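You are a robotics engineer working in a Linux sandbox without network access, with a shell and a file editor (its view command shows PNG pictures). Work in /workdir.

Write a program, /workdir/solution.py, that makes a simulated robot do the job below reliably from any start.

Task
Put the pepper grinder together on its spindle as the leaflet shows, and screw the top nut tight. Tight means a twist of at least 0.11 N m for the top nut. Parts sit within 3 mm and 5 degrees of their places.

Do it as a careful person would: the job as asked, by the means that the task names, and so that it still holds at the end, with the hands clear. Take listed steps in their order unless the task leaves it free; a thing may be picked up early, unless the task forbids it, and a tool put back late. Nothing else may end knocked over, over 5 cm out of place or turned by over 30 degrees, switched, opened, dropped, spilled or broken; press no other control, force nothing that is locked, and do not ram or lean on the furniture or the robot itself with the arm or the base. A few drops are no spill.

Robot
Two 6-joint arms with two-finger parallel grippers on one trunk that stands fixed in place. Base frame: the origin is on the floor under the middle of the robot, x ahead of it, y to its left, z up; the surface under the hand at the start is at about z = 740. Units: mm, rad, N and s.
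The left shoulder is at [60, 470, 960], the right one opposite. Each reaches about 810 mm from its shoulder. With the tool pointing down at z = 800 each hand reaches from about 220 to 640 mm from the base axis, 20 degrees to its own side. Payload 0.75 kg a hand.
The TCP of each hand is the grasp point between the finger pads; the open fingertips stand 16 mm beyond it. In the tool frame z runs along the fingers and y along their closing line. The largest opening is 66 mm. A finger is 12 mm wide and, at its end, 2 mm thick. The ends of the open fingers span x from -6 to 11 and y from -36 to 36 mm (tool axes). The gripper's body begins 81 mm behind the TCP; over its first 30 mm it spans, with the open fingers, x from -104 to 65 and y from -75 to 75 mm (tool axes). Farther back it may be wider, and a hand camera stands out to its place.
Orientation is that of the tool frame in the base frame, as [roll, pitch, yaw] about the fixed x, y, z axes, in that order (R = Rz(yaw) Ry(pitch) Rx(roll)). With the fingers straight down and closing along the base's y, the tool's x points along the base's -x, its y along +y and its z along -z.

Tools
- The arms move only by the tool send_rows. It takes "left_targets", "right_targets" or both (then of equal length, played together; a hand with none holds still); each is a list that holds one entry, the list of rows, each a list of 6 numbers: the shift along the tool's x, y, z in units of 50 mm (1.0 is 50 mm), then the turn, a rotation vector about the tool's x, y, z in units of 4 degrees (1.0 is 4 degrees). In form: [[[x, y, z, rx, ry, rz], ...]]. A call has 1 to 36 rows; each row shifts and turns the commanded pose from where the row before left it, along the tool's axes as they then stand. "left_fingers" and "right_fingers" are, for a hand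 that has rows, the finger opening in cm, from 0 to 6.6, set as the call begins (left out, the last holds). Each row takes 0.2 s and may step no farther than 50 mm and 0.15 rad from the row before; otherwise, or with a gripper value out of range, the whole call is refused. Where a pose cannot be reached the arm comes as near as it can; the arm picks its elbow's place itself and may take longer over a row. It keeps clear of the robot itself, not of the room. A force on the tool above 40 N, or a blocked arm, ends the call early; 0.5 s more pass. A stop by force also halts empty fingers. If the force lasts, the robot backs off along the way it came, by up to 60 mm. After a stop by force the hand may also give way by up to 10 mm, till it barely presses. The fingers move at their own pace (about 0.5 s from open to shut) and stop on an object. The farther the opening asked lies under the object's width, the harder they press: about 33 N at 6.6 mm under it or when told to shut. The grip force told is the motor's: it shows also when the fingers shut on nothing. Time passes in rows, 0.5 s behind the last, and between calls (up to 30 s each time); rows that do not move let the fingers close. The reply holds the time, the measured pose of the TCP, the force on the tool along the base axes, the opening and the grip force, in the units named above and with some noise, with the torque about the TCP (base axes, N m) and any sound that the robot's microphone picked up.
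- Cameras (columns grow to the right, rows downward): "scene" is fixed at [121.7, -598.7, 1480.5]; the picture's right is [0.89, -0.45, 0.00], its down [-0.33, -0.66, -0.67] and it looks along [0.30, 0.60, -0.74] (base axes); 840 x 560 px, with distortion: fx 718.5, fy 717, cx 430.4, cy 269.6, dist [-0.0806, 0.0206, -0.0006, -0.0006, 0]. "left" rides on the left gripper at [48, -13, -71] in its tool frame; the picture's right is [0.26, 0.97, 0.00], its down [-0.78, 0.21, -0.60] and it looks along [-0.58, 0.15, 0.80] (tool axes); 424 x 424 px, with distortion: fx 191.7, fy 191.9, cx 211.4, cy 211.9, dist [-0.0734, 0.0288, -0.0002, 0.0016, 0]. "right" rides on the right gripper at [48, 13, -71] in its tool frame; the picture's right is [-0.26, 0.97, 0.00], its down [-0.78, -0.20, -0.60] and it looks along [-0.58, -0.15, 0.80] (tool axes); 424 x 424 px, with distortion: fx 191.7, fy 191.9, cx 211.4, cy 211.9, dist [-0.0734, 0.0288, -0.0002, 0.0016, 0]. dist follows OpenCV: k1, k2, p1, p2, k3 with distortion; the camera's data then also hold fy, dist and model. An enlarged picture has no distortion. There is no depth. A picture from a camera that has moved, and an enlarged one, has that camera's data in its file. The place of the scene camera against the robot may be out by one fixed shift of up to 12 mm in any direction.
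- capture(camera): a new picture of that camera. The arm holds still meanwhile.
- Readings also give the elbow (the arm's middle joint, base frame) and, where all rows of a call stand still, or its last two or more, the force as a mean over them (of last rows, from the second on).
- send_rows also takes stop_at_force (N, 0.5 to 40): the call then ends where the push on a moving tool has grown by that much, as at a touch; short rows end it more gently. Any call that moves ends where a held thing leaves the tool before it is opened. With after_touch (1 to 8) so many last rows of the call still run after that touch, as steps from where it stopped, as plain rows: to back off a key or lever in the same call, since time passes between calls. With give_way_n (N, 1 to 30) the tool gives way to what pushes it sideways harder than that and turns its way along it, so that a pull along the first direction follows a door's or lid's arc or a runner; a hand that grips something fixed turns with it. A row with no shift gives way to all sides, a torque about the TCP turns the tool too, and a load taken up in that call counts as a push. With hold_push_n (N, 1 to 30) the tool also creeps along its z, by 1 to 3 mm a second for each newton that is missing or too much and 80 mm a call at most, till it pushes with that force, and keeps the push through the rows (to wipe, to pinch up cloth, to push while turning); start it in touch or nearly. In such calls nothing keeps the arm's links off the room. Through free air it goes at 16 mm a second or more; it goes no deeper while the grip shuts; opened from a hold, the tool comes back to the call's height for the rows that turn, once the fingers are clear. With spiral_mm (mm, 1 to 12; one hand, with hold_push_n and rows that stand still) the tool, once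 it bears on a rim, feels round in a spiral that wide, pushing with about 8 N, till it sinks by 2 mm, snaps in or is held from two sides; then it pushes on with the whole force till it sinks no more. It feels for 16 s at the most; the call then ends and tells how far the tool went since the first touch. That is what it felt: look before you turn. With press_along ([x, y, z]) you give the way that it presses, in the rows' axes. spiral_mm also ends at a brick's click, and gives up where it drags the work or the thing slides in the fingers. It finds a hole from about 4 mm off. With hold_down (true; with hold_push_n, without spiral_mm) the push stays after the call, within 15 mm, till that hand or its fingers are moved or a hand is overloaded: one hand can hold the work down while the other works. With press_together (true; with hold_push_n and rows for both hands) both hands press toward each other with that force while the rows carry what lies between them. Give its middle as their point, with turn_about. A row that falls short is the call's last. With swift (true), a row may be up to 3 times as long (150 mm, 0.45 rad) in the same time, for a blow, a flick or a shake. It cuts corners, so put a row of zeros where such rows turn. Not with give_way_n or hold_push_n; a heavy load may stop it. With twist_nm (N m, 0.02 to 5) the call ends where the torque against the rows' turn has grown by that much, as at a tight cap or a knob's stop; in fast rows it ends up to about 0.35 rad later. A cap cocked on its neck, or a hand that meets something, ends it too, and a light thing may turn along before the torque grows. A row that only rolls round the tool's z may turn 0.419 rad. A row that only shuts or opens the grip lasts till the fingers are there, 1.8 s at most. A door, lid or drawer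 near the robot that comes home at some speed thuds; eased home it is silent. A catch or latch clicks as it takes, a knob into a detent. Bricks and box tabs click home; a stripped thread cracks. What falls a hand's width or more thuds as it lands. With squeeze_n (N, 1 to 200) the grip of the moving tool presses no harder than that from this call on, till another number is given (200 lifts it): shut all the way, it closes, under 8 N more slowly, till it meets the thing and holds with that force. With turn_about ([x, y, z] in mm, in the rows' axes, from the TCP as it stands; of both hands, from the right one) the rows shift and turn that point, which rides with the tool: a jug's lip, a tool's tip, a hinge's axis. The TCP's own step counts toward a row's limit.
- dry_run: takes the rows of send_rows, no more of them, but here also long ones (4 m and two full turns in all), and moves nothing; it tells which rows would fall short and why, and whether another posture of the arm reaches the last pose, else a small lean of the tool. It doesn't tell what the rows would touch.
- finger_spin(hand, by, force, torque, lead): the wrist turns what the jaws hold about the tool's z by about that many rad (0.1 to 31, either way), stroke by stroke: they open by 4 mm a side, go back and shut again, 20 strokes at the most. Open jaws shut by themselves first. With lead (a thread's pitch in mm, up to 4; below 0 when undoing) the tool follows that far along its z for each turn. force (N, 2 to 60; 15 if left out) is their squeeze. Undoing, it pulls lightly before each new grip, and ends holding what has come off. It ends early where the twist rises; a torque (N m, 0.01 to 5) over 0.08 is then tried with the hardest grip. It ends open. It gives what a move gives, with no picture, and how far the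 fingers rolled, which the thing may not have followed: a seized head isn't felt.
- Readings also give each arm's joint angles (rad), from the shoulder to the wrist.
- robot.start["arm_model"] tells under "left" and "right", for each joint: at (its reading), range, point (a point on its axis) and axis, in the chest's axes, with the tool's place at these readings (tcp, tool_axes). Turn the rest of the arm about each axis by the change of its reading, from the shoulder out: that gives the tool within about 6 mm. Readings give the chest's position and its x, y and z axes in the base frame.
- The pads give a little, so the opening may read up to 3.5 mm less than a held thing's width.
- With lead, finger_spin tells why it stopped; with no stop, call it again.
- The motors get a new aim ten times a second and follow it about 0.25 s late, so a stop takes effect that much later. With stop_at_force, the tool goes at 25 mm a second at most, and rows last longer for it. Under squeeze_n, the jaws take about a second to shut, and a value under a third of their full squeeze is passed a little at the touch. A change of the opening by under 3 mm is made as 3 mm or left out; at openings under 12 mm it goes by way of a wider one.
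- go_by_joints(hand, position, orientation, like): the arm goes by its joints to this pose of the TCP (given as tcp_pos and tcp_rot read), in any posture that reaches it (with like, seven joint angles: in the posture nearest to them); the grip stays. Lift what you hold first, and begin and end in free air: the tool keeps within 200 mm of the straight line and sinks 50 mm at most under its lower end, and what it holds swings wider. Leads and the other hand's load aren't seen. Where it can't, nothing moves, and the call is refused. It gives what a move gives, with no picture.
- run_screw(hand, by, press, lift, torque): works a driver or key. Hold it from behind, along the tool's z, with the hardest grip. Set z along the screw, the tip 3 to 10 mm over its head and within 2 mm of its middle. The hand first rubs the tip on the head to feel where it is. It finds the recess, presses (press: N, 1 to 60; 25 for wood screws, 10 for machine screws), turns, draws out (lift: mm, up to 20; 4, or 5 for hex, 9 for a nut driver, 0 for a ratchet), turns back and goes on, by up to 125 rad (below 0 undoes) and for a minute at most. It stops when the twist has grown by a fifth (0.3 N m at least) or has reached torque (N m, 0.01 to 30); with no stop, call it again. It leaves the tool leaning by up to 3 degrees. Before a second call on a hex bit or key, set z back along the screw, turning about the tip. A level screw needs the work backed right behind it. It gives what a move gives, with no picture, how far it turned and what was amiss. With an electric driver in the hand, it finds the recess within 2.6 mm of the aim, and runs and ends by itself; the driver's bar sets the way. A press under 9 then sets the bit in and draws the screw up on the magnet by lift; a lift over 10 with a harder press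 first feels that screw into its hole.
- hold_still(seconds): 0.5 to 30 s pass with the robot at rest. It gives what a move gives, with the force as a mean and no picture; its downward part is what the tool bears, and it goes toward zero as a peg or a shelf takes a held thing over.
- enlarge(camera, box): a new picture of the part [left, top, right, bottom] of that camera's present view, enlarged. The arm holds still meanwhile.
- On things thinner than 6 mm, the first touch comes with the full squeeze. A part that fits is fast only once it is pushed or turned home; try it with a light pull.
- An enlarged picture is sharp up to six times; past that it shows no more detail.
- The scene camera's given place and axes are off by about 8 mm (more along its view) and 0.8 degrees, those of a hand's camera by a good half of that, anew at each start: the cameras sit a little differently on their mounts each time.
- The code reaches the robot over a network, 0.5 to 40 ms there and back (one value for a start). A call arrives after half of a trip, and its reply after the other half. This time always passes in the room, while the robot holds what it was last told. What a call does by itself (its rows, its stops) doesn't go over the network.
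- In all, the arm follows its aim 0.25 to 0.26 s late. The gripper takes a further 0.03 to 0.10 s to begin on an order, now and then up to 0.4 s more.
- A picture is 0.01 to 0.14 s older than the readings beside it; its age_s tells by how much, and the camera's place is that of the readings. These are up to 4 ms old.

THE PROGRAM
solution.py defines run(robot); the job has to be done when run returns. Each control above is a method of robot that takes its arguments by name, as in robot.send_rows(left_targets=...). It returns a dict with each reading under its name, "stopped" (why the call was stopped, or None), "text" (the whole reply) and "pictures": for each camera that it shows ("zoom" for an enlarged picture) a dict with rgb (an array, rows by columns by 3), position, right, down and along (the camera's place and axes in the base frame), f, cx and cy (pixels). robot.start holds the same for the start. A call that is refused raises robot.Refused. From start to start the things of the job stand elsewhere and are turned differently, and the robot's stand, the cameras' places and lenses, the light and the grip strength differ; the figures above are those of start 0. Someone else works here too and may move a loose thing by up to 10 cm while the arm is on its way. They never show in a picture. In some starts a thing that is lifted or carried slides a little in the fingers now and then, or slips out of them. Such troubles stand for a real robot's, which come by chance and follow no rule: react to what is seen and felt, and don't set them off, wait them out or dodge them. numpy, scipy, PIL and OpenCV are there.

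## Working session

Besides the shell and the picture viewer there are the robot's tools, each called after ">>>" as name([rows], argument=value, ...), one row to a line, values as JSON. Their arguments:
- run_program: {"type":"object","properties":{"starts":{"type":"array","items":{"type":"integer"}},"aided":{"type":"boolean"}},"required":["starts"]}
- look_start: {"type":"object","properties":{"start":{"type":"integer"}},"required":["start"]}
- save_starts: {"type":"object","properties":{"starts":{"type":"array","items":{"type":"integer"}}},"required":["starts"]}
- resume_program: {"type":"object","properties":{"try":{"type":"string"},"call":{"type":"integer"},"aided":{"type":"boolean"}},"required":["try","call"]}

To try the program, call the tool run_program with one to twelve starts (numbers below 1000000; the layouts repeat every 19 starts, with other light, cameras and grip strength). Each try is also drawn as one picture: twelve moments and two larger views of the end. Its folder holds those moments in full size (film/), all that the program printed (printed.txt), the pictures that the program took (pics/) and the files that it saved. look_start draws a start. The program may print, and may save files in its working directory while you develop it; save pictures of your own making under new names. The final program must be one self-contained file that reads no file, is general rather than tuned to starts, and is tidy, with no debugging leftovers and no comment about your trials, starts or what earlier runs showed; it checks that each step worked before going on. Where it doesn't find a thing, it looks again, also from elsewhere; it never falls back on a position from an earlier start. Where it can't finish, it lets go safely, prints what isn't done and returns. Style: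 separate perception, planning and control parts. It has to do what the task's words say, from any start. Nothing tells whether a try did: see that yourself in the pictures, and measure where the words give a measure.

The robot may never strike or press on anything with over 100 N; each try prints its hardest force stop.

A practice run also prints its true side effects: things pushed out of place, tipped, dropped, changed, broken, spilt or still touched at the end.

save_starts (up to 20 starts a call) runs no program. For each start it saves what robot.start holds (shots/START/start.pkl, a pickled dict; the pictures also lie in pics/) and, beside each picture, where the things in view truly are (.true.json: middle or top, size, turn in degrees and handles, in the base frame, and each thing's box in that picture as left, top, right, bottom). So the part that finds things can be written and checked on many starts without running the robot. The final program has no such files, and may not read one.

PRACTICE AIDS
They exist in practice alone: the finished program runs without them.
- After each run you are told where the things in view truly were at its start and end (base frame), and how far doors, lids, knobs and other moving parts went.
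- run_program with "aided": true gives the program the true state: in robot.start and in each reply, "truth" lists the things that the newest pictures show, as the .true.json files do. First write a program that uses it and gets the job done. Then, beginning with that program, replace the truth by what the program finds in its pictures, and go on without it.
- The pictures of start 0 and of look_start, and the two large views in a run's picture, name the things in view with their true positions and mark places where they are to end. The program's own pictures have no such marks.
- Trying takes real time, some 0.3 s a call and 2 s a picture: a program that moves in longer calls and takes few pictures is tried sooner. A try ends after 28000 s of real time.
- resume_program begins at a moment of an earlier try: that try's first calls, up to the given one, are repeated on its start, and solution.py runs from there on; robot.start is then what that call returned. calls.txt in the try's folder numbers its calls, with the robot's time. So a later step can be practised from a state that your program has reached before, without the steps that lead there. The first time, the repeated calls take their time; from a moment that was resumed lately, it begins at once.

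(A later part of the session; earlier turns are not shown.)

```bash
cd /workdir && ls -la . src dev && wc -l src/*.py && cat src/a_head.py src/a_kin.py src/b_parts.py
```

```text
.:
total 116
drwxr-xr-x  9 agent agent  4096 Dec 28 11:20 .
drwxr-xr-x 22 root  root   4096 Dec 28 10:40 ..
drwxr-xr-x  2 agent agent  4096 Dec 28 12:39 dev
drwxr-xr-x  2 agent agent  4096 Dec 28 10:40 pics
drwxr-xr-x 52 agent agent  4096 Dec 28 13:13 runs
drwxr-xr-x 21 agent agent  4096 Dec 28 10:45 shots
-rw-r--r--  1 agent agent 79357 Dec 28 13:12 solution.py
drwxr-xr-x  2 agent agent  4096 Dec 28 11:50 src
drwxr-xr-x  3 agent agent  4096 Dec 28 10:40 start0
drwxr-xr-x  2 agent agent  4096 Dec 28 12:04 view

dev:
total 1120
drwxr-xr-x 2 agent agent   4096 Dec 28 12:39 .
drwxr-xr-x 9 agent agent   4096 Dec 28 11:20 ..
-rw-r--r-- 1 agent agent   2955 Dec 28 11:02 arm.py
-rw-r--r-- 1 agent agent   2400 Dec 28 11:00 armfit.py
-rw-r--r-- 1 agent agent   2483 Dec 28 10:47 base.py
-rw-r--r-- 1 agent agent   2451 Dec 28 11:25 col.py
-rw-r--r-- 1 agent agent   1271 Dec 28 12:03 crops.py
-rw-r--r-- 1 agent agent   5965 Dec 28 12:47 dbg.py
-rw-r--r-- 1 agent agent   1923 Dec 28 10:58 dims.py
-rw-r--r-- 1 agent agent   1021 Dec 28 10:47 e1.py
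-rw-r--r-- 1 agent agent    998 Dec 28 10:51 e2.py
-rw-r--r-- 1 agent agent   2551 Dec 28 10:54 e3.py
-rw-r--r-- 1 agent agent   2267 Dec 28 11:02 e4.py
-rw-r--r-- 1 agent agent    835 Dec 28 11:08 e5.py
-rw-r--r-- 1 agent agent   1644 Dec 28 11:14 e6.py
-rw-r--r-- 1 agent agent   2635 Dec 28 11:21 e7.py
-rw-r--r-- 1 agent agent   2837 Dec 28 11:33 e8.py
-rw-r--r-- 1 agent agent   1980 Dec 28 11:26 fing0.py
-rw-r--r-- 1 agent agent   1965 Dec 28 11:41 fing1.py
-rw-r--r-- 1 agent agent   1050 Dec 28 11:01 hyst.py
-rw-r--r-- 1 agent agent   1798 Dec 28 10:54 kin.py
-rw-r--r-- 1 agent agent    998 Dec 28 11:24 label.py
-rw-r--r-- 1 agent agent   1769 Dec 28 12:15 lag.py
-rw-r--r-- 1 agent agent   8702 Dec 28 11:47 layouts.pkl
-rw-r--r-- 1 agent agent    906 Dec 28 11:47 layouts.py
-rw-r--r-- 1 agent agent   1082 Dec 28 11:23 lib.py
-rwxr-xr-x 1 agent agent    185 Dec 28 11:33 mk.sh
-rw-r--r-- 1 agent agent   9383 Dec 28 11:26 mounts.pkl
-rw-r--r-- 1 agent agent    875 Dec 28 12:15 plot.py
-rw-r--r-- 1 agent agent   3108 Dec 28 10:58 pnp.py
-rw-r--r-- 1 agent agent 228812 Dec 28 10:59 pnp0.pkl
-rw-r--r-- 1 agent agent 224695 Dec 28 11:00 pnp15.pkl
-rw-r--r-- 1 agent agent 226123 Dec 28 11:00 pnp3.pkl
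-rw-r--r-- 1 agent agent 226087 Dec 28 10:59 pnp6.pkl
-rw-r--r-- 1 agent agent   1490 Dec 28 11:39 prof.py
-rw-r--r-- 1 agent agent   2712 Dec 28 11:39 prof2.py
-rw-r--r-- 1 agent agent    914 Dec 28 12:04 prof3.py
-rw-r--r-- 1 agent agent    877 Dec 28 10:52 rect.py
-rw-r--r-- 1 agent agent   1407 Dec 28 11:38 replay.py
-rw-r--r-- 1 agent agent    668 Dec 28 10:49 sheet.py
-rw-r--r-- 1 agent agent   1839 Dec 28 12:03 showfit.py
-rw-r--r-- 1 agent agent   1645 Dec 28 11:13 step.py
-rw-r--r-- 1 agent agent   1267 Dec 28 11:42 t_ba.py
-rw-r--r-- 1 agent agent   1480 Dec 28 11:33 t_det.py
-rw-r--r-- 1 agent agent   2781 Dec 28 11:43 t_ext.py
-rw-r--r-- 1 agent agent   1209 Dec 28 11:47 t_plan.py
-rw-r--r-- 1 agent agent    350 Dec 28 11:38 t_search.py
-rw-r--r-- 1 agent agent    819 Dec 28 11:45 t_survey.py
-rw-r--r-- 1 agent agent   6707 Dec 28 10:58 vis.py
-rw-r--r-- 1 agent agent   1595 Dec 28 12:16 x1.py
-rw-r--r-- 1 agent agent   1530 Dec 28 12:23 x2.py
-rw-r--r-- 1 agent agent    782 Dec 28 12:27 x3.py
-rw-r--r-- 1 agent agent    833 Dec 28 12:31 x4.py
-rw-r--r-- 1 agent agent   1182 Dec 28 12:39 x5.py
-rw-r--r-- 1 agent agent    665 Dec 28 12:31 xb.py

src:
total 96
drwxr-xr-x 2 agent agent  4096 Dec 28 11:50 .
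drwxr-xr-x 9 agent agent  4096 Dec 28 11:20 ..
-rw-r--r-- 1 agent agent  2640 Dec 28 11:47 a_head.py
-rw-r--r-- 1 agent agent  2766 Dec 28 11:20 a_kin.py
-rw-r--r-- 1 agent agent  6702 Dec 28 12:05 b_parts.py
-rw-r--r-- 1 agent agent 13333 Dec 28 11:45 c_see.py
-rw-r--r-- 1 agent agent 14808 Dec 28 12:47 d_world.py
-rw-r--r-- 1 agent agent 15118 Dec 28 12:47 e_plan.py
-rw-r--r-- 1 agent agent  5239 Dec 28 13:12 f_arm.py
-rw-r--r-- 1 agent agent 12786 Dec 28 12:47 g_task.py
   84 src/a_head.py
   50 src/a_kin.py
  115 src/b_parts.py
  234 src/c_see.py
  287 src/d_world.py
  267 src/e_plan.py
  117 src/f_arm.py
  292 src/g_task.py
 1446 total
"""Put the pepper grinder together on its spindle and screw the top nut tight.

Units are mm, rad, N and s. A pose is a 4 x 4 matrix; unless said otherwise it is in the base frame.
"""
import copy
import itertools
from collections import namedtuple

import cv2
import numpy as np
from scipy.optimize import least_squares
from scipy.spatial.transform import Rotation

SIDES = {"left": 1.0, "right": -1.0}
UP = np.array([0.0, 0.0, 1.0])


class Failure(Exception):
    """A step of the job could not be done."""


# ======================================================================================
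# Geometry
# ======================================================================================

def unit(v):
    v = np.asarray(v, float)
    return v / np.maximum(np.linalg.norm(v, axis=-1, keepdims=True), 1e-12)


def turn(vector):
    return Rotation.from_rotvec(vector).as_matrix()


def turn_vector(matrix):
    return Rotation.from_matrix(matrix).as_rotvec()


def angle_between(a, b):
    return np.arctan2(np.linalg.norm(np.cross(a, b), axis=-1), (a * b).sum(-1))


def turn_onto(a, b):
    """The smallest rotation that takes the direction a to b."""
    return turn(unit(np.cross(a, b)) * angle_between(a, b))


def pose(rotation=np.eye(3), position=np.zeros(3)):
    rotation, position = np.asarray(rotation, float), np.asarray(position, float)
    out = np.zeros(np.broadcast_shapes(rotation.shape[:-2], position.shape[:-1]) + (4, 4))
    out[..., :3, :3], out[..., :3, 3], out[..., 3, 3] = rotation, position, 1.0
    return out


def inverse(frame):
    back = np.swapaxes(frame[..., :3, :3], -1, -2)
    return pose(back, -(back @ frame[..., :3, 3:])[..., 0])


def transform(frame, points):
    return points @ frame[:3, :3].T + frame[:3, 3]


def shifted(frame, shift):
    return pose(frame[..., :3, :3], frame[..., :3, 3] + shift)


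def between(start, end, shares):
    """Poses on the straight way from start to end."""
    shares = np.asarray(shares, float)[:, None]
    spin = turn_vector(start[:3, :3].T @ end[:3, :3])
    return pose(start[:3, :3] @ turn(shares * spin), start[:3, 3] + shares * (end[:3, 3] - start[:3, 3]))


def hand_turn(yaw, tilt):
    """Fingers down, closing level, leaning out by tilt toward the heading yaw."""
    yaw, tilt = np.broadcast_arrays(np.asarray(yaw, float), np.asarray(tilt, float))
    angles = np.stack([np.pi - tilt, yaw], -1)
    return Rotation.from_euler("yz", angles.reshape(-1, 2)).as_matrix().reshape(yaw.shape + (3, 3))



def reported_pose(reply, side):
    return pose(Rotation.from_euler("xyz", reply[side + "_tcp_rot"]).as_matrix(), reply[side + "_tcp_pos"])

class Kinematics:
    """One arm: waist, shoulder, elbow and a wrist whose three axes meet."""

    def __init__(self, model, chest):
        joints = [j for j, axis in enumerate(model["axis"]) if np.any(axis)]
        points = np.array(model["point"])[joints] + chest
        tool = pose(np.array(model["tool_axes"]).T, np.array(model["tcp"]) + chest)
        self.shoulder = points[1]
        self.upper, self.fore, self.hand = np.linalg.norm(np.diff([*points[[1, 2, 4]], tool[:3, 3]], axis=0), axis=1)
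        sense = np.where([1, 0, 0, 1, 0, 1], np.sign(model["axis"][0][2]), 1.0)[:, None]
        travel = (np.array(model["range"]) - np.array(model["at"])[:, None])[joints]
        self.limits = np.sort(self.angles(tool)[:, None] + sense * travel)

    def wrist(self, tool):
        return tool[..., :3, 3] - self.hand * tool[..., :3, 2]

    def angles(self, tool):
        """Joint angles, elbow up, for one or many poses of the tool."""
        reach = self.wrist(tool) - self.shoulder
        length = np.linalg.norm(reach, axis=-1)
        waist = np.arctan2(reach[..., 1], reach[..., 0])
        dip = -np.arcsin(reach[..., 2] / length)
        upper, fore = (np.arccos(np.clip((a * a + length ** 2 - b * b) / (2 * a * length), -1, 1))
                       for a, b in ((self.upper, self.fore), (self.fore, self.upper)))
        level = np.stack([-np.sin(waist), np.cos(waist), 0 * waist], -1)
        slope = dip + fore
        forearm = np.stack([np.cos(waist) * np.cos(slope), np.sin(waist) * np.cos(slope), -np.sin(slope)], -1)
        closing, along = tool[..., :3, 1], tool[..., :3, 2]
        hinge = unit(np.cross(forearm, along))
        twist, roll = (np.arctan2((np.cross(a, b) * axis).sum(-1), (a * b).sum(-1))
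                       for a, b, axis in ((level, hinge, forearm), (hinge, closing, along)))
        return np.stack([waist, dip - upper, upper + fore, twist, angle_between(forearm, along), roll], -1)

    def links(self, angles):
        """The elbow's place and the tool's pose at these joint angles."""
        frame, places = np.eye(3), [self.shoulder]
        for joint, (axis, length) in enumerate(zip((2, 1, 1, 0, 1, 0), (0, self.upper, self.fore, 0, self.hand, 0))):
            cos, sin = np.cos(angles[..., joint]), np.sin(angles[..., joint])
            step = np.zeros(cos.shape + (3, 3))
            i, j = (axis + 1) % 3, (axis + 2) % 3
            step[..., axis, axis], step[..., i, i], step[..., j, j] = 1, cos, cos
            step[..., j, i], step[..., i, j] = sin, -sin
            frame = frame @ step
            places.append(places[-1] + length * frame[..., 0])
        return places[2], pose(frame[..., ::-1] * [-1, 1, 1], places[-1])

    def tool(self, angles):
        return self.links(angles)[1]


# ======================================================================================
# The parts
# ======================================================================================

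class Solid:
    """A turned shape. Its profile lists (radius, height, how well the edge shows) from the
    bottom up the outside, over the top and down the bore."""

    CELLS_PER_MM = 10

    def __init__(self, profile):
        self.r, self.z, self.crease = np.array(profile, float).T
        steps = np.diff([self.r, self.z]).T
        self.normals, self.lengths = unit(steps[:, ::-1] * [1, -1]), np.linalg.norm(steps, axis=1)
        self.radius, self.height = self.r.max(), self.z.max()
        corners = np.round(np.c_[self.r, self.z] * self.CELLS_PER_MM).astype(np.int32)
        section = cv2.fillPoly(np.zeros(corners.max(0)[::-1] + 3, np.uint8), [corners], 1)
        self.section = cv2.erode(section, np.ones((5, 5), np.uint8)).astype(bool)
        self.section[0] = False

    def hides(self, points, eye):
        """Which points the solid hides from the eye, both in its own frame."""
        rays = unit(eye - points)
        span = np.hypot(self.height, 2 * self.radius)
        nearest = (([0, 0, self.height / 2] - points) * rays).sum(1)
        first = np.maximum(nearest - span / 2, 0.6)
        last = np.maximum(np.minimum(nearest + span / 2, np.linalg.norm(eye - points, axis=1)), first)
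        depths = first[:, None] + (last - first)[:, None] * np.linspace(0, 1, 60) ** 1.3
        probes = (points[:, None] + rays[:, None] * depths[..., None]) * self.CELLS_PER_MM
        rows = np.clip(np.round(probes[..., 2]), 0, self.section.shape[0] - 1).astype(int)
        columns = np.minimum(np.round(np.hypot(probes[..., 0], probes[..., 1])), self.section.shape[1] - 1)
        return self.section[rows, columns.astype(int)].any(1)

    def edges(self, eye, gap):
        """Points about gap apart on the edges that the eye sees, with their tangents and weights."""
        out, heading = np.hypot(eye[0], eye[1]), np.arctan2(eye[1], eye[0])
        rows = []
        for i in np.flatnonzero(self.r[1:-1] > 0.5) + 1:
            r, z = self.r[i], self.z[i]
            count = int(np.clip(2 * np.pi * r / gap, 10, 120))
            angle = (np.arange(count) + 0.5) * 2 * np.pi / count
            below, above = self.normals[i - 1:i + 1] @ [out * np.cos(angle) - r, np.full(count, eye[2] - z)] > 0
            weight = np.where(below & above, self.crease[i], below ^ above)
            cos, sin = np.cos(angle), np.sin(angle)
            rows.append(np.c_[r * cos, r * sin, np.full(count, z), -sin, cos, np.zeros(count), weight])
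        for i in np.flatnonzero(self.normals[:, 0] > 0.05):
            across, along = self.normals[i]
            cos = (self.r[i] - along * (eye[2] - self.z[i]) / across) / max(out, 1e-6)
            count = int(min(round(self.lengths[i] * out / np.hypot(out, eye[2] - self.z[i]) / gap), 40))
            if abs(cos) < 1 and count:
                share = (np.arange(count) + 0.5) / count
                r, z = (v[i] + share * (v[i + 1] - v[i]) for v in (self.r, self.z))
                for sin in np.sqrt(1 - cos * cos) * np.array([1, -1]):
                    rows.append(np.c_[r * cos, r * sin, z, np.tile([-along * cos, -along * sin, across, 1], (count, 1))])
        rows = np.vstack(rows)
        rows = rows[rows[:, 6] > 0]
        rows = rows[~self.hides(rows[:, :3], np.array([out, 0, eye[2]]))]
        spin = turn(heading * UP).T
        return rows[:, :3] @ spin, rows[:, 3:6] @ spin, rows[:, 6]

    def shell(self, top=np.inf, count=20):
        """Points round the outside, up to the height top."""
        keep = self.z <= top
        angle = np.arange(count)[:, None] * 2 * np.pi / count
        r, z = self.r[keep], self.z[keep]
        return np.stack([r * np.cos(angle), r * np.sin(angle), z + 0 * angle], -1).reshape(-1, 3)


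FOOT_BASE = [(0, 0, 0), (27.7, 0, 0.3), (28.9, 1.1, 0.3), (28.9, 12, 0.7), (26.95, 14, 1), (18.9, 14, 0.7),
             (18.95, 17.5, 0.7), (17.5, 19, 1), (3, 19, 0)]
SPINDLE = [(2.98, 154.2, 1), (2.96, 165.5, 0), (1.98, 167, 1), (0, 167, 0)]
SOLIDS = {name: Solid(profile) for name, profile in {
    "foot": FOOT_BASE + SPINDLE,
    "cone": [(3.47, 0, 0), (11.12, 0, 1), (11.14, 9, 0), (7.78, 18, 0.7), (3.47, 18, 1), (3.47, 0, 0)],
    "ring": [(12.1, 0, 0), (17.7, 0, 0.3), (18.33, 0.5, 0.3), (18.33, 15.35, 0.3), (17.77, 16, 1), (12.72, 16, 1),
             (12.1, 15.35, 0.3), (12.1, 0, 0)],
    "bush": [(3.5, 0, 0), (7, 0, 0.3), (7.5, 0.5, 0.3), (7.47, 23.4, 1), (6.85, 24, 0.5), (4.1, 24, 0.7),
             (3.5, 23.4, 0.7), (3.5, 0, 0)],
    "barrel": [(20.3, 0, 0), (25.76, 0, 0.3), (27.15, 3, 1), (27.25, 12.3, 1), (26.25, 14.5, 0), (26.3, 17.5, 0),
               (24.1, 44.5, 0), (23.7, 60, 0), (24.36, 77.6, 0), (25.93, 89.8, 0), (26, 92.7, 0), (24.9, 95, 0.5),
               (20.3, 95, 1), (20.3, 0, 0)],
    "guide": [(3.47, 0, 0), (17.2, 0, 0), (19.6, 2.3, 0), (19.6, 7, 0), (24.42, 7, 1), (24.42, 15, 0.5),
              (3.47, 15, 1), (3.47, 0, 0)],
    "head": [(3.45, 0, 0), (22.7, 0, 0), (25.4, 3.2, 0), (26, 8.6, 0), (25.85, 14, 0), (25.4, 18.1, 0),
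             (21.9, 25, 0), (19.2, 27.4, 0), (14.4, 30.5, 0), (9, 32, 0), (3.45, 32, 1), (3.45, 0, 0)],
    "collar": [(3.84, 0, 0), (9.4, 0, 0.3), (9.95, 0.5, 0.3), (9.95, 7.3, 0.3), (9.4, 8, 1), (4.1, 8, 1),
               (3.84, 7, 0.3), (3.84, 0, 0)],
    "nut": [(0, 0, 0), (9.25, 0, 0.3), (10.4, 0.9, 0.3), (10.4, 12.4, 0), (9.6, 15.15, 0), (8.9, 16.8, 0),
            (6.2, 18.95, 0), (4, 20, 0), (0, 20, 0)],
}.items()}
BARE_FOOT = Solid(FOOT_BASE + [(0, 19, 0)])

SPINDLE_END = Solid([(3, 140, 0)] + SPINDLE)
SPINDLE_ROD = Solid([(0, 19, 0), (3, 19, 0)] + SPINDLE)
SPINDLE_TOP = SOLIDS["foot"].height
TABLE_Z = 740.0
LEAFLET_TOP = 1010.0

WOOD, SHADE, DARK, PALE, BROWN, BRASS = range(6)

# seat: height of the part's bottom over the table when it is fitted. grip: height on the part at which
# it is held. pad: how far beyond the TCP that point lies. lean: the hand's best tilt for it, in degrees.
Part = namedtuple("Part", "title colours seat grip pad lean")
PARTS = {
    "foot": Part("foot", [PALE, DARK], 0, 125, 0, 20),
    "cone": Part("cone burr", [DARK, SHADE, PALE], 19, 7, 14.5, 30),
    "ring": Part("ring burr", [PALE, SHADE, DARK], 19, 9, 13, 35),
    "bush": Part("spindle bush", [PALE, SHADE], 37, 14, 10, 30),
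    "barrel": Part("barrel", [BROWN], 14, 82, 3, 20),
    "guide": Part("spindle guide", [DARK], 102, 11.5, 14, 20),
    "head": Part("head", [BROWN], 117, 13, 10, 20),
    "collar": Part("brass collar", [BRASS], 149, 5.5, 15.5, 20),
    "nut": Part("top nut", [PALE, SHADE], 157, 8, 13, 0),
}
```

```bash
cd /workdir && cat src/c_see.py
```

```text
# ======================================================================================
# Perception: pictures, and shapes fitted to their edges
# ======================================================================================

class Picture:
    """One picture of a hand's camera. Points are given in the camera's frame."""

    def __init__(self, data):
        self.rgb = np.asarray(data["rgb"], np.float32)
        self.size = np.array(self.rgb.shape[1::-1])
        self.focal = np.array([data["f"], data.get("fy", data["f"])])
        self.centre = np.array([data["cx"], data["cy"]])
        self.dist = np.array(data.get("dist", np.zeros(5)), float)
        axes = np.transpose([data["right"], data["down"], data["along"]])
        self.reported = pose(Rotation.from_matrix(axes).as_matrix(), data["position"])
        self.fields = {}

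    def project(self, points):
        x, y = np.moveaxis(points[..., :2] / np.maximum(points[..., 2:], 1e-3), -1, 0)
        k1, k2, p1, p2 = self.dist[:4]
        square = np.minimum(x * x + y * y, 4.0)
        gain = 1 + k1 * square + k2 * square ** 2 + 2 * (p1 * y + p2 * x)
        return np.stack([x * gain + p2 * square, y * gain + p1 * square], -1) * self.focal + self.centre

    def rays(self, pixels):
        flat = np.asarray((pixels - self.centre) / self.focal, float).reshape(-1, 1, 2)
        flat = cv2.undistortPoints(flat, np.eye(3), self.dist).reshape(np.shape(pixels))
        return unit(np.concatenate([flat, np.ones(flat.shape[:-1] + (1,))], -1))

    def follow(self, points, tangents):
        """For points on edges: their pixels, the edges' normals, and how far each mm moves them along these."""
        pixels = self.project(points)
        normals = unit(self.project(points + 0.05 * tangents) - pixels)[:, ::-1] * [1, -1]
        slopes = (self.project(points[:, None] + 0.01 * np.eye(3)) - pixels[:, None]) @ normals[..., None] / 0.01
        return pixels, normals, slopes[..., 0]

    def shows(self, pixels, border=2):
        return ((pixels >= border) & (pixels <= self.size - 1 - border)).all(-1)

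    def at(self, image, pixels):
        column, row = np.moveaxis(np.clip(np.round(pixels), 0, self.size - 1).astype(int), -1, 0)
        return image[row, column]

    def edge_field(self, blur):
        """Strength (0 to 1) and doubled angle of the colour gradient, as complex numbers."""
        if blur not in self.fields:
            smooth = np.log(cv2.GaussianBlur(self.rgb, (0, 0), blur) + 25)
            slope = (np.gradient(smooth, axis=1) + 1j * np.gradient(smooth, axis=0)) * np.hypot(blur, 1)
            self.fields[blur] = (slope ** 2).sum(-1) / ((np.abs(slope) ** 2).sum(-1) + EDGE_FLOOR ** 2)
        return self.fields[blur]

    def edges_across(self, pixels, normals, reach, blur):
        """Offsets and strengths (0 to 1) of the clearest edges along each normal."""
        smooth, step = cv2.GaussianBlur(self.rgb, (0, 0), blur), max(0.5, blur / 2)
        offsets = np.arange(-np.ceil(reach / step) - 2, np.ceil(reach / step) + 3) * step
        line = pixels[:, None] + offsets[:, None] * normals[:, None]
        aside = normals[:, None, ::-1] * [2 * blur, -2 * blur]
        colour = np.mean([cv2.remap(smooth, np.float32(line + k * aside), None, cv2.INTER_CUBIC,
                                    borderMode=cv2.BORDER_REPLICATE) for k in (-1, 0, 1)], 0)
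        slope = np.linalg.norm(colour[:, 2:] - colour[:, :-2], axis=2) / (2 * step) * np.hypot(blur, 1)
        before, here, after = slope[:, :-2], slope[:, 1:-1], slope[:, 2:]
        found = offsets[2:-2] + step * np.clip((before - after) / np.minimum(2 * (before - 2 * here + after), -1e-9), -0.5, 0.5)
        contrast = (here / (colour[:, 2:-2].mean(2) + 25)) ** 2
        strength = np.where((here > before) & (here >= after), contrast / (contrast + EDGE_FLOOR ** 2), 0)
        best = np.argsort(-strength, axis=1)[:, :5]
        return np.take_along_axis(found, best, 1), np.take_along_axis(strength, best, 1)


EDGE_FLOOR = 0.04
Outline = namedtuple("Outline", "points pixels normals slopes weights share")
Fit = namedtuple("Fit", "place score")


def outline(picture, solid, place, hidden):
    """The edges that the picture would show of the solid at this place, and their share of all."""
    scale = np.linalg.norm(place[:3, 3] + place[:3, 2] * solid.height / 2) / picture.focal[0]
    points, tangents, weights = solid.edges(inverse(place)[:3, 3], max(2 * scale, solid.radius / 12))
    points = transform(place, points)
    pixels, normals, slopes = picture.follow(points, tangents @ place[:3, :3].T)
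    keep = picture.shows(pixels) & (points[:, 2] > 10) & ~hidden(points)
    return Outline(*(column[keep] for column in (points, pixels, normals, slopes, weights)), np.average(keep, weights=weights))


def slide(picture, solid, place, hidden, reach, scales=(1.0,)):
    """Move the place across the view by up to reach, and along it by the scales, to where its edges fit best."""
    seen = outline(picture, solid, place, hidden)
    if len(seen.points) < 8:
        return place
    middle = seen.points.mean(0)
    pixel = picture.project(middle)
    span = reach * picture.focal[0] / np.linalg.norm(middle)
    step = max(1, int(span / 14))
    steps = np.arange(-np.ceil(span / step), np.ceil(span / step) + 1) * step
    shifts = np.stack(np.meshgrid(steps, steps), -1).reshape(-1, 2)
    wanted = seen.weights * (seen.normals @ [1, -1j]) ** 2 / seen.weights.sum()
    field = picture.edge_field(0.7 * step)
    scores = np.array([(picture.at(field, pixel + (seen.pixels - pixel) / scale + shifts[:, None]) @ wanted).real
                       for scale in scales]) - 0.05 * (shifts ** 2).sum(1) / span ** 2
    scale, shift = np.unravel_index(scores.argmax(), scores.shape)
    return shifted(place, picture.rays(pixel + shifts[shift]) * np.linalg.norm(middle) * scales[scale] - middle)


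def refine(pictures, solid, place, hidden, depth, tilt):
    """Settle the solid on the edges. depth and tilt tell how far these may be out."""
    pivot = np.array([0, 0, solid.height / 2])
    sight = unit(transform(place, pivot))
    along = np.outer(sight, sight)
    prior = np.zeros((6, 6))
    prior[:3, :3], prior[3:, 3:] = along / depth ** 2 + (np.eye(3) - along) / 20 ** 2, np.eye(3) / tilt ** 2
    moved, score = np.zeros(6), 0.0
    for widths in ((2.0, 1.4, 1.0), (1.0, 0.7, 0.5)):
        middle, rows, shares = transform(place, pivot), [], []
        for picture in pictures:
            seen = outline(picture, solid, place, hidden)
            if len(seen.points) < 8:
                continue
            coarse = max(1.0, 0.25 * picture.focal[0] / np.linalg.norm(middle) * widths[0] / 2)
            offsets, strengths = picture.edges_across(seen.pixels, seen.normals, 3 * widths[0] * coarse, 0.6 * coarse)
            slopes = np.c_[seen.slopes, np.cross(seen.points - middle, seen.slopes)]
            rows.append((slopes / coarse, offsets / coarse, strengths, seen.weights))
            shares.append(seen.share)
        if not rows:
            return Fit(place, 0.0)
        slopes, offsets, strengths, weights = (np.concatenate(column) for column in zip(*rows))
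        step = np.zeros(6)
        for width in np.repeat(widths, 3):
            misses = offsets - (slopes @ step)[:, None]
            match = strengths * np.exp(-0.5 * (misses / width) ** 2)
            total = match.sum(1) + 1e-9
            pull = 0.25 * weights * total / (total + 0.25) * np.sqrt(strengths.max(1)) / width ** 2
            information = (slopes.T * pull) @ slopes + prior
            step += np.linalg.solve(information, slopes.T @ (pull * (match * misses).sum(1) / total) - prior @ (moved + step))
        score = np.average(match.max(1), weights=weights) * min(1.0, sum(shares) / 0.35)
        rotation = turn(step[3:]) @ place[:3, :3]
        place, moved = pose(rotation, middle + step[:3] - rotation @ pivot), moved + step
    return Fit(place, score)


# ======================================================================================
# Perception: finding parts on the table by their colours
# ======================================================================================

def colour_classes(picture):
    """Each pixel's class, judged against the wood of the table."""
    red, green, blue = np.moveaxis(np.log(cv2.GaussianBlur(picture.rgb, (0, 0), 0.6) + 12), -1, 0)
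    warm, hue, light = red - blue, red - green - 0.43 * (red - blue), (red + green + blue) / 3
    wood = (warm > 0.25) & (warm < 0.55) & (np.abs(hue) < 0.07) & (light > 4.45)
    if wood.mean() < 0.01:
        return np.full(warm.shape, DARK)
    warm, hue, light = (feature - np.median(feature[wood]) for feature in (warm, hue, light))
    return np.select([(hue < -0.06) & (warm > 0), (hue > 0.03) & (warm > -0.25) & (light < -0.2),
                      (warm < -0.13) & (light < -0.35), warm < -0.13, light < -0.25],
                     [BRASS, BROWN, DARK, PALE, SHADE], WOOD)


def colour_matches(picture, classes, camera, solid, colours, rotation, hidden, count):
    """The places on the table where the solid, so turned, best fits a patch of its colours."""
    patch = np.isin(classes, colours)
    stride = 1 if solid.radius < 9 else 2
    pixels = np.argwhere(patch[::stride, ::stride])[:, ::-1] * stride
    if not len(pixels):
        return []
    sights = picture.rays(pixels)
    rays = sights @ camera[:3, :3].T
    axis, lying = rotation[:, 2], abs(rotation[2, 2]) < 0.5
    ranges = (TABLE_Z + (solid.radius if lying else solid.height / 2) - camera[2, 3]) / np.minimum(rays[:, 2], -1e-3)
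    middles = camera[:3, 3] + rays * ranges[:, None]
    keep = (rays[:, 2] < -0.3) & within_work_area(middles) & ~hidden(sights * ranges[:, None])
    rays, ranges, middles = rays[keep], ranges[keep], middles[keep]
    across = unit(np.cross(rays, axis + 1e-6))[:, None]
    angle = np.arange(12)[:, None] * np.pi / 6
    outward = across * np.cos(angle) + np.cross(across, rays[:, None]) * np.sin(angle)
    rise = outward @ axis
    radial = outward - rise[..., None] * axis
    heights = solid.z - solid.height / 2
    corner = (np.linalg.norm(radial, axis=-1)[..., None] * solid.r + rise[..., None] * heights).argmax(-1)
    rim = unit(radial) * solid.r[corner][..., None] + axis * heights[corner][..., None]
    margin = outward * (2.0 * ranges / picture.focal[0])[:, None, None]
    inner, outer, core = (picture.project(transform(inverse(camera), middles[:, None] + offset))
                          for offset in (0.72 * rim, 1.15 * rim + margin, 0.35 * rim))
    filled = 0.7 * picture.at(patch, inner).mean(1) + 0.3 * picture.at(patch, core).mean(1)
    around = picture.at(classes, outer)
    free = (0.5 * ~np.isin(around, np.setdiff1d(colours, SHADE)) + 0.5 * (around <= SHADE)).mean(1)
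    scores = filled * free ** 2 * picture.shows(inner).all(1)
    found = []
    while len(found) < count and scores.max(initial=0) > 0.25:
        best = scores.argmax()
        found.append((scores[best], pose(rotation, middles[best] - axis * solid.height / 2)))
        scores[np.linalg.norm(middles - middles[best], axis=1) < 1.5 * solid.radius + 5] = 0
    return found


def within_work_area(points):
    return (points[..., 0] > 150) & (points[..., 0] < 720) & (np.abs(points[..., 1]) < 540)


# ======================================================================================
# Perception: the fingers in the picture
# ======================================================================================

FINGER_OUTLINE = np.array([(20.0, 28.3, -44.6), (7.2, 1.2, 18.8), (-3.0, 0.8, 17.7), (-29.2, 7.8, -56.4)])


def finger_corners(mount, opening):
    """The corners of both fingers' outlines in the camera's frame."""
    return np.array([transform(inverse(mount), (FINGER_OUTLINE + [0, opening / 2, 0]) * [1, side, 1]) for side in (-1, 1)])


def finger_shadow(mount, opening, margin):
    """A test for the points, in the camera's frame, that lie in line with a finger or within margin of it."""
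    corners = finger_corners(mount, opening)
    normals = unit(np.cross(corners[:, :-1], corners[:, 1:]))
    normals *= np.sign(normals @ corners.mean(1)[..., None])
    return lambda points: (unit(points) @ normals.transpose(0, 2, 1) > -margin).all(-1).any(0)


def find_tcp(pictures, mount, opening):
    """Where the fingers' outlines put the TCP in the camera's frame. The changing background averages out."""
    picture = copy.copy(pictures[0])
    picture.rgb = np.mean([each.rgb for each in pictures], 0)
    corners = finger_corners(mount, opening)
    spans = np.array([(0.5, 0.97), (0.25, 0.75), (0.03, 0.5)])
    shares = np.linspace(*spans.T, 10)[:, None, :, None]
    points = (corners[:, :-1] + shares * np.diff(corners, axis=1)).reshape(-1, 3)
    tangents = np.tile(unit(np.diff(corners, axis=1)).reshape(-1, 3), (10, 1))
    shift = np.zeros(3)
    for width in (5, 4, 3, 2, 1.5, 1, 0.7, 0.7):
        pixels, normals, slopes = picture.follow(points + shift, tangents)
        offsets, strengths = picture.edges_across(pixels, normals, 3 * width, 0.6)
        match = strengths ** 4 * np.exp(-0.5 * (offsets / width) ** 2)
        shift += np.linalg.solve((slopes.T * match.sum(1)) @ slopes + 0.1 * np.eye(3), slopes.T @ (match * offsets).sum(1))
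    return inverse(mount)[:3, 3] + shift
```

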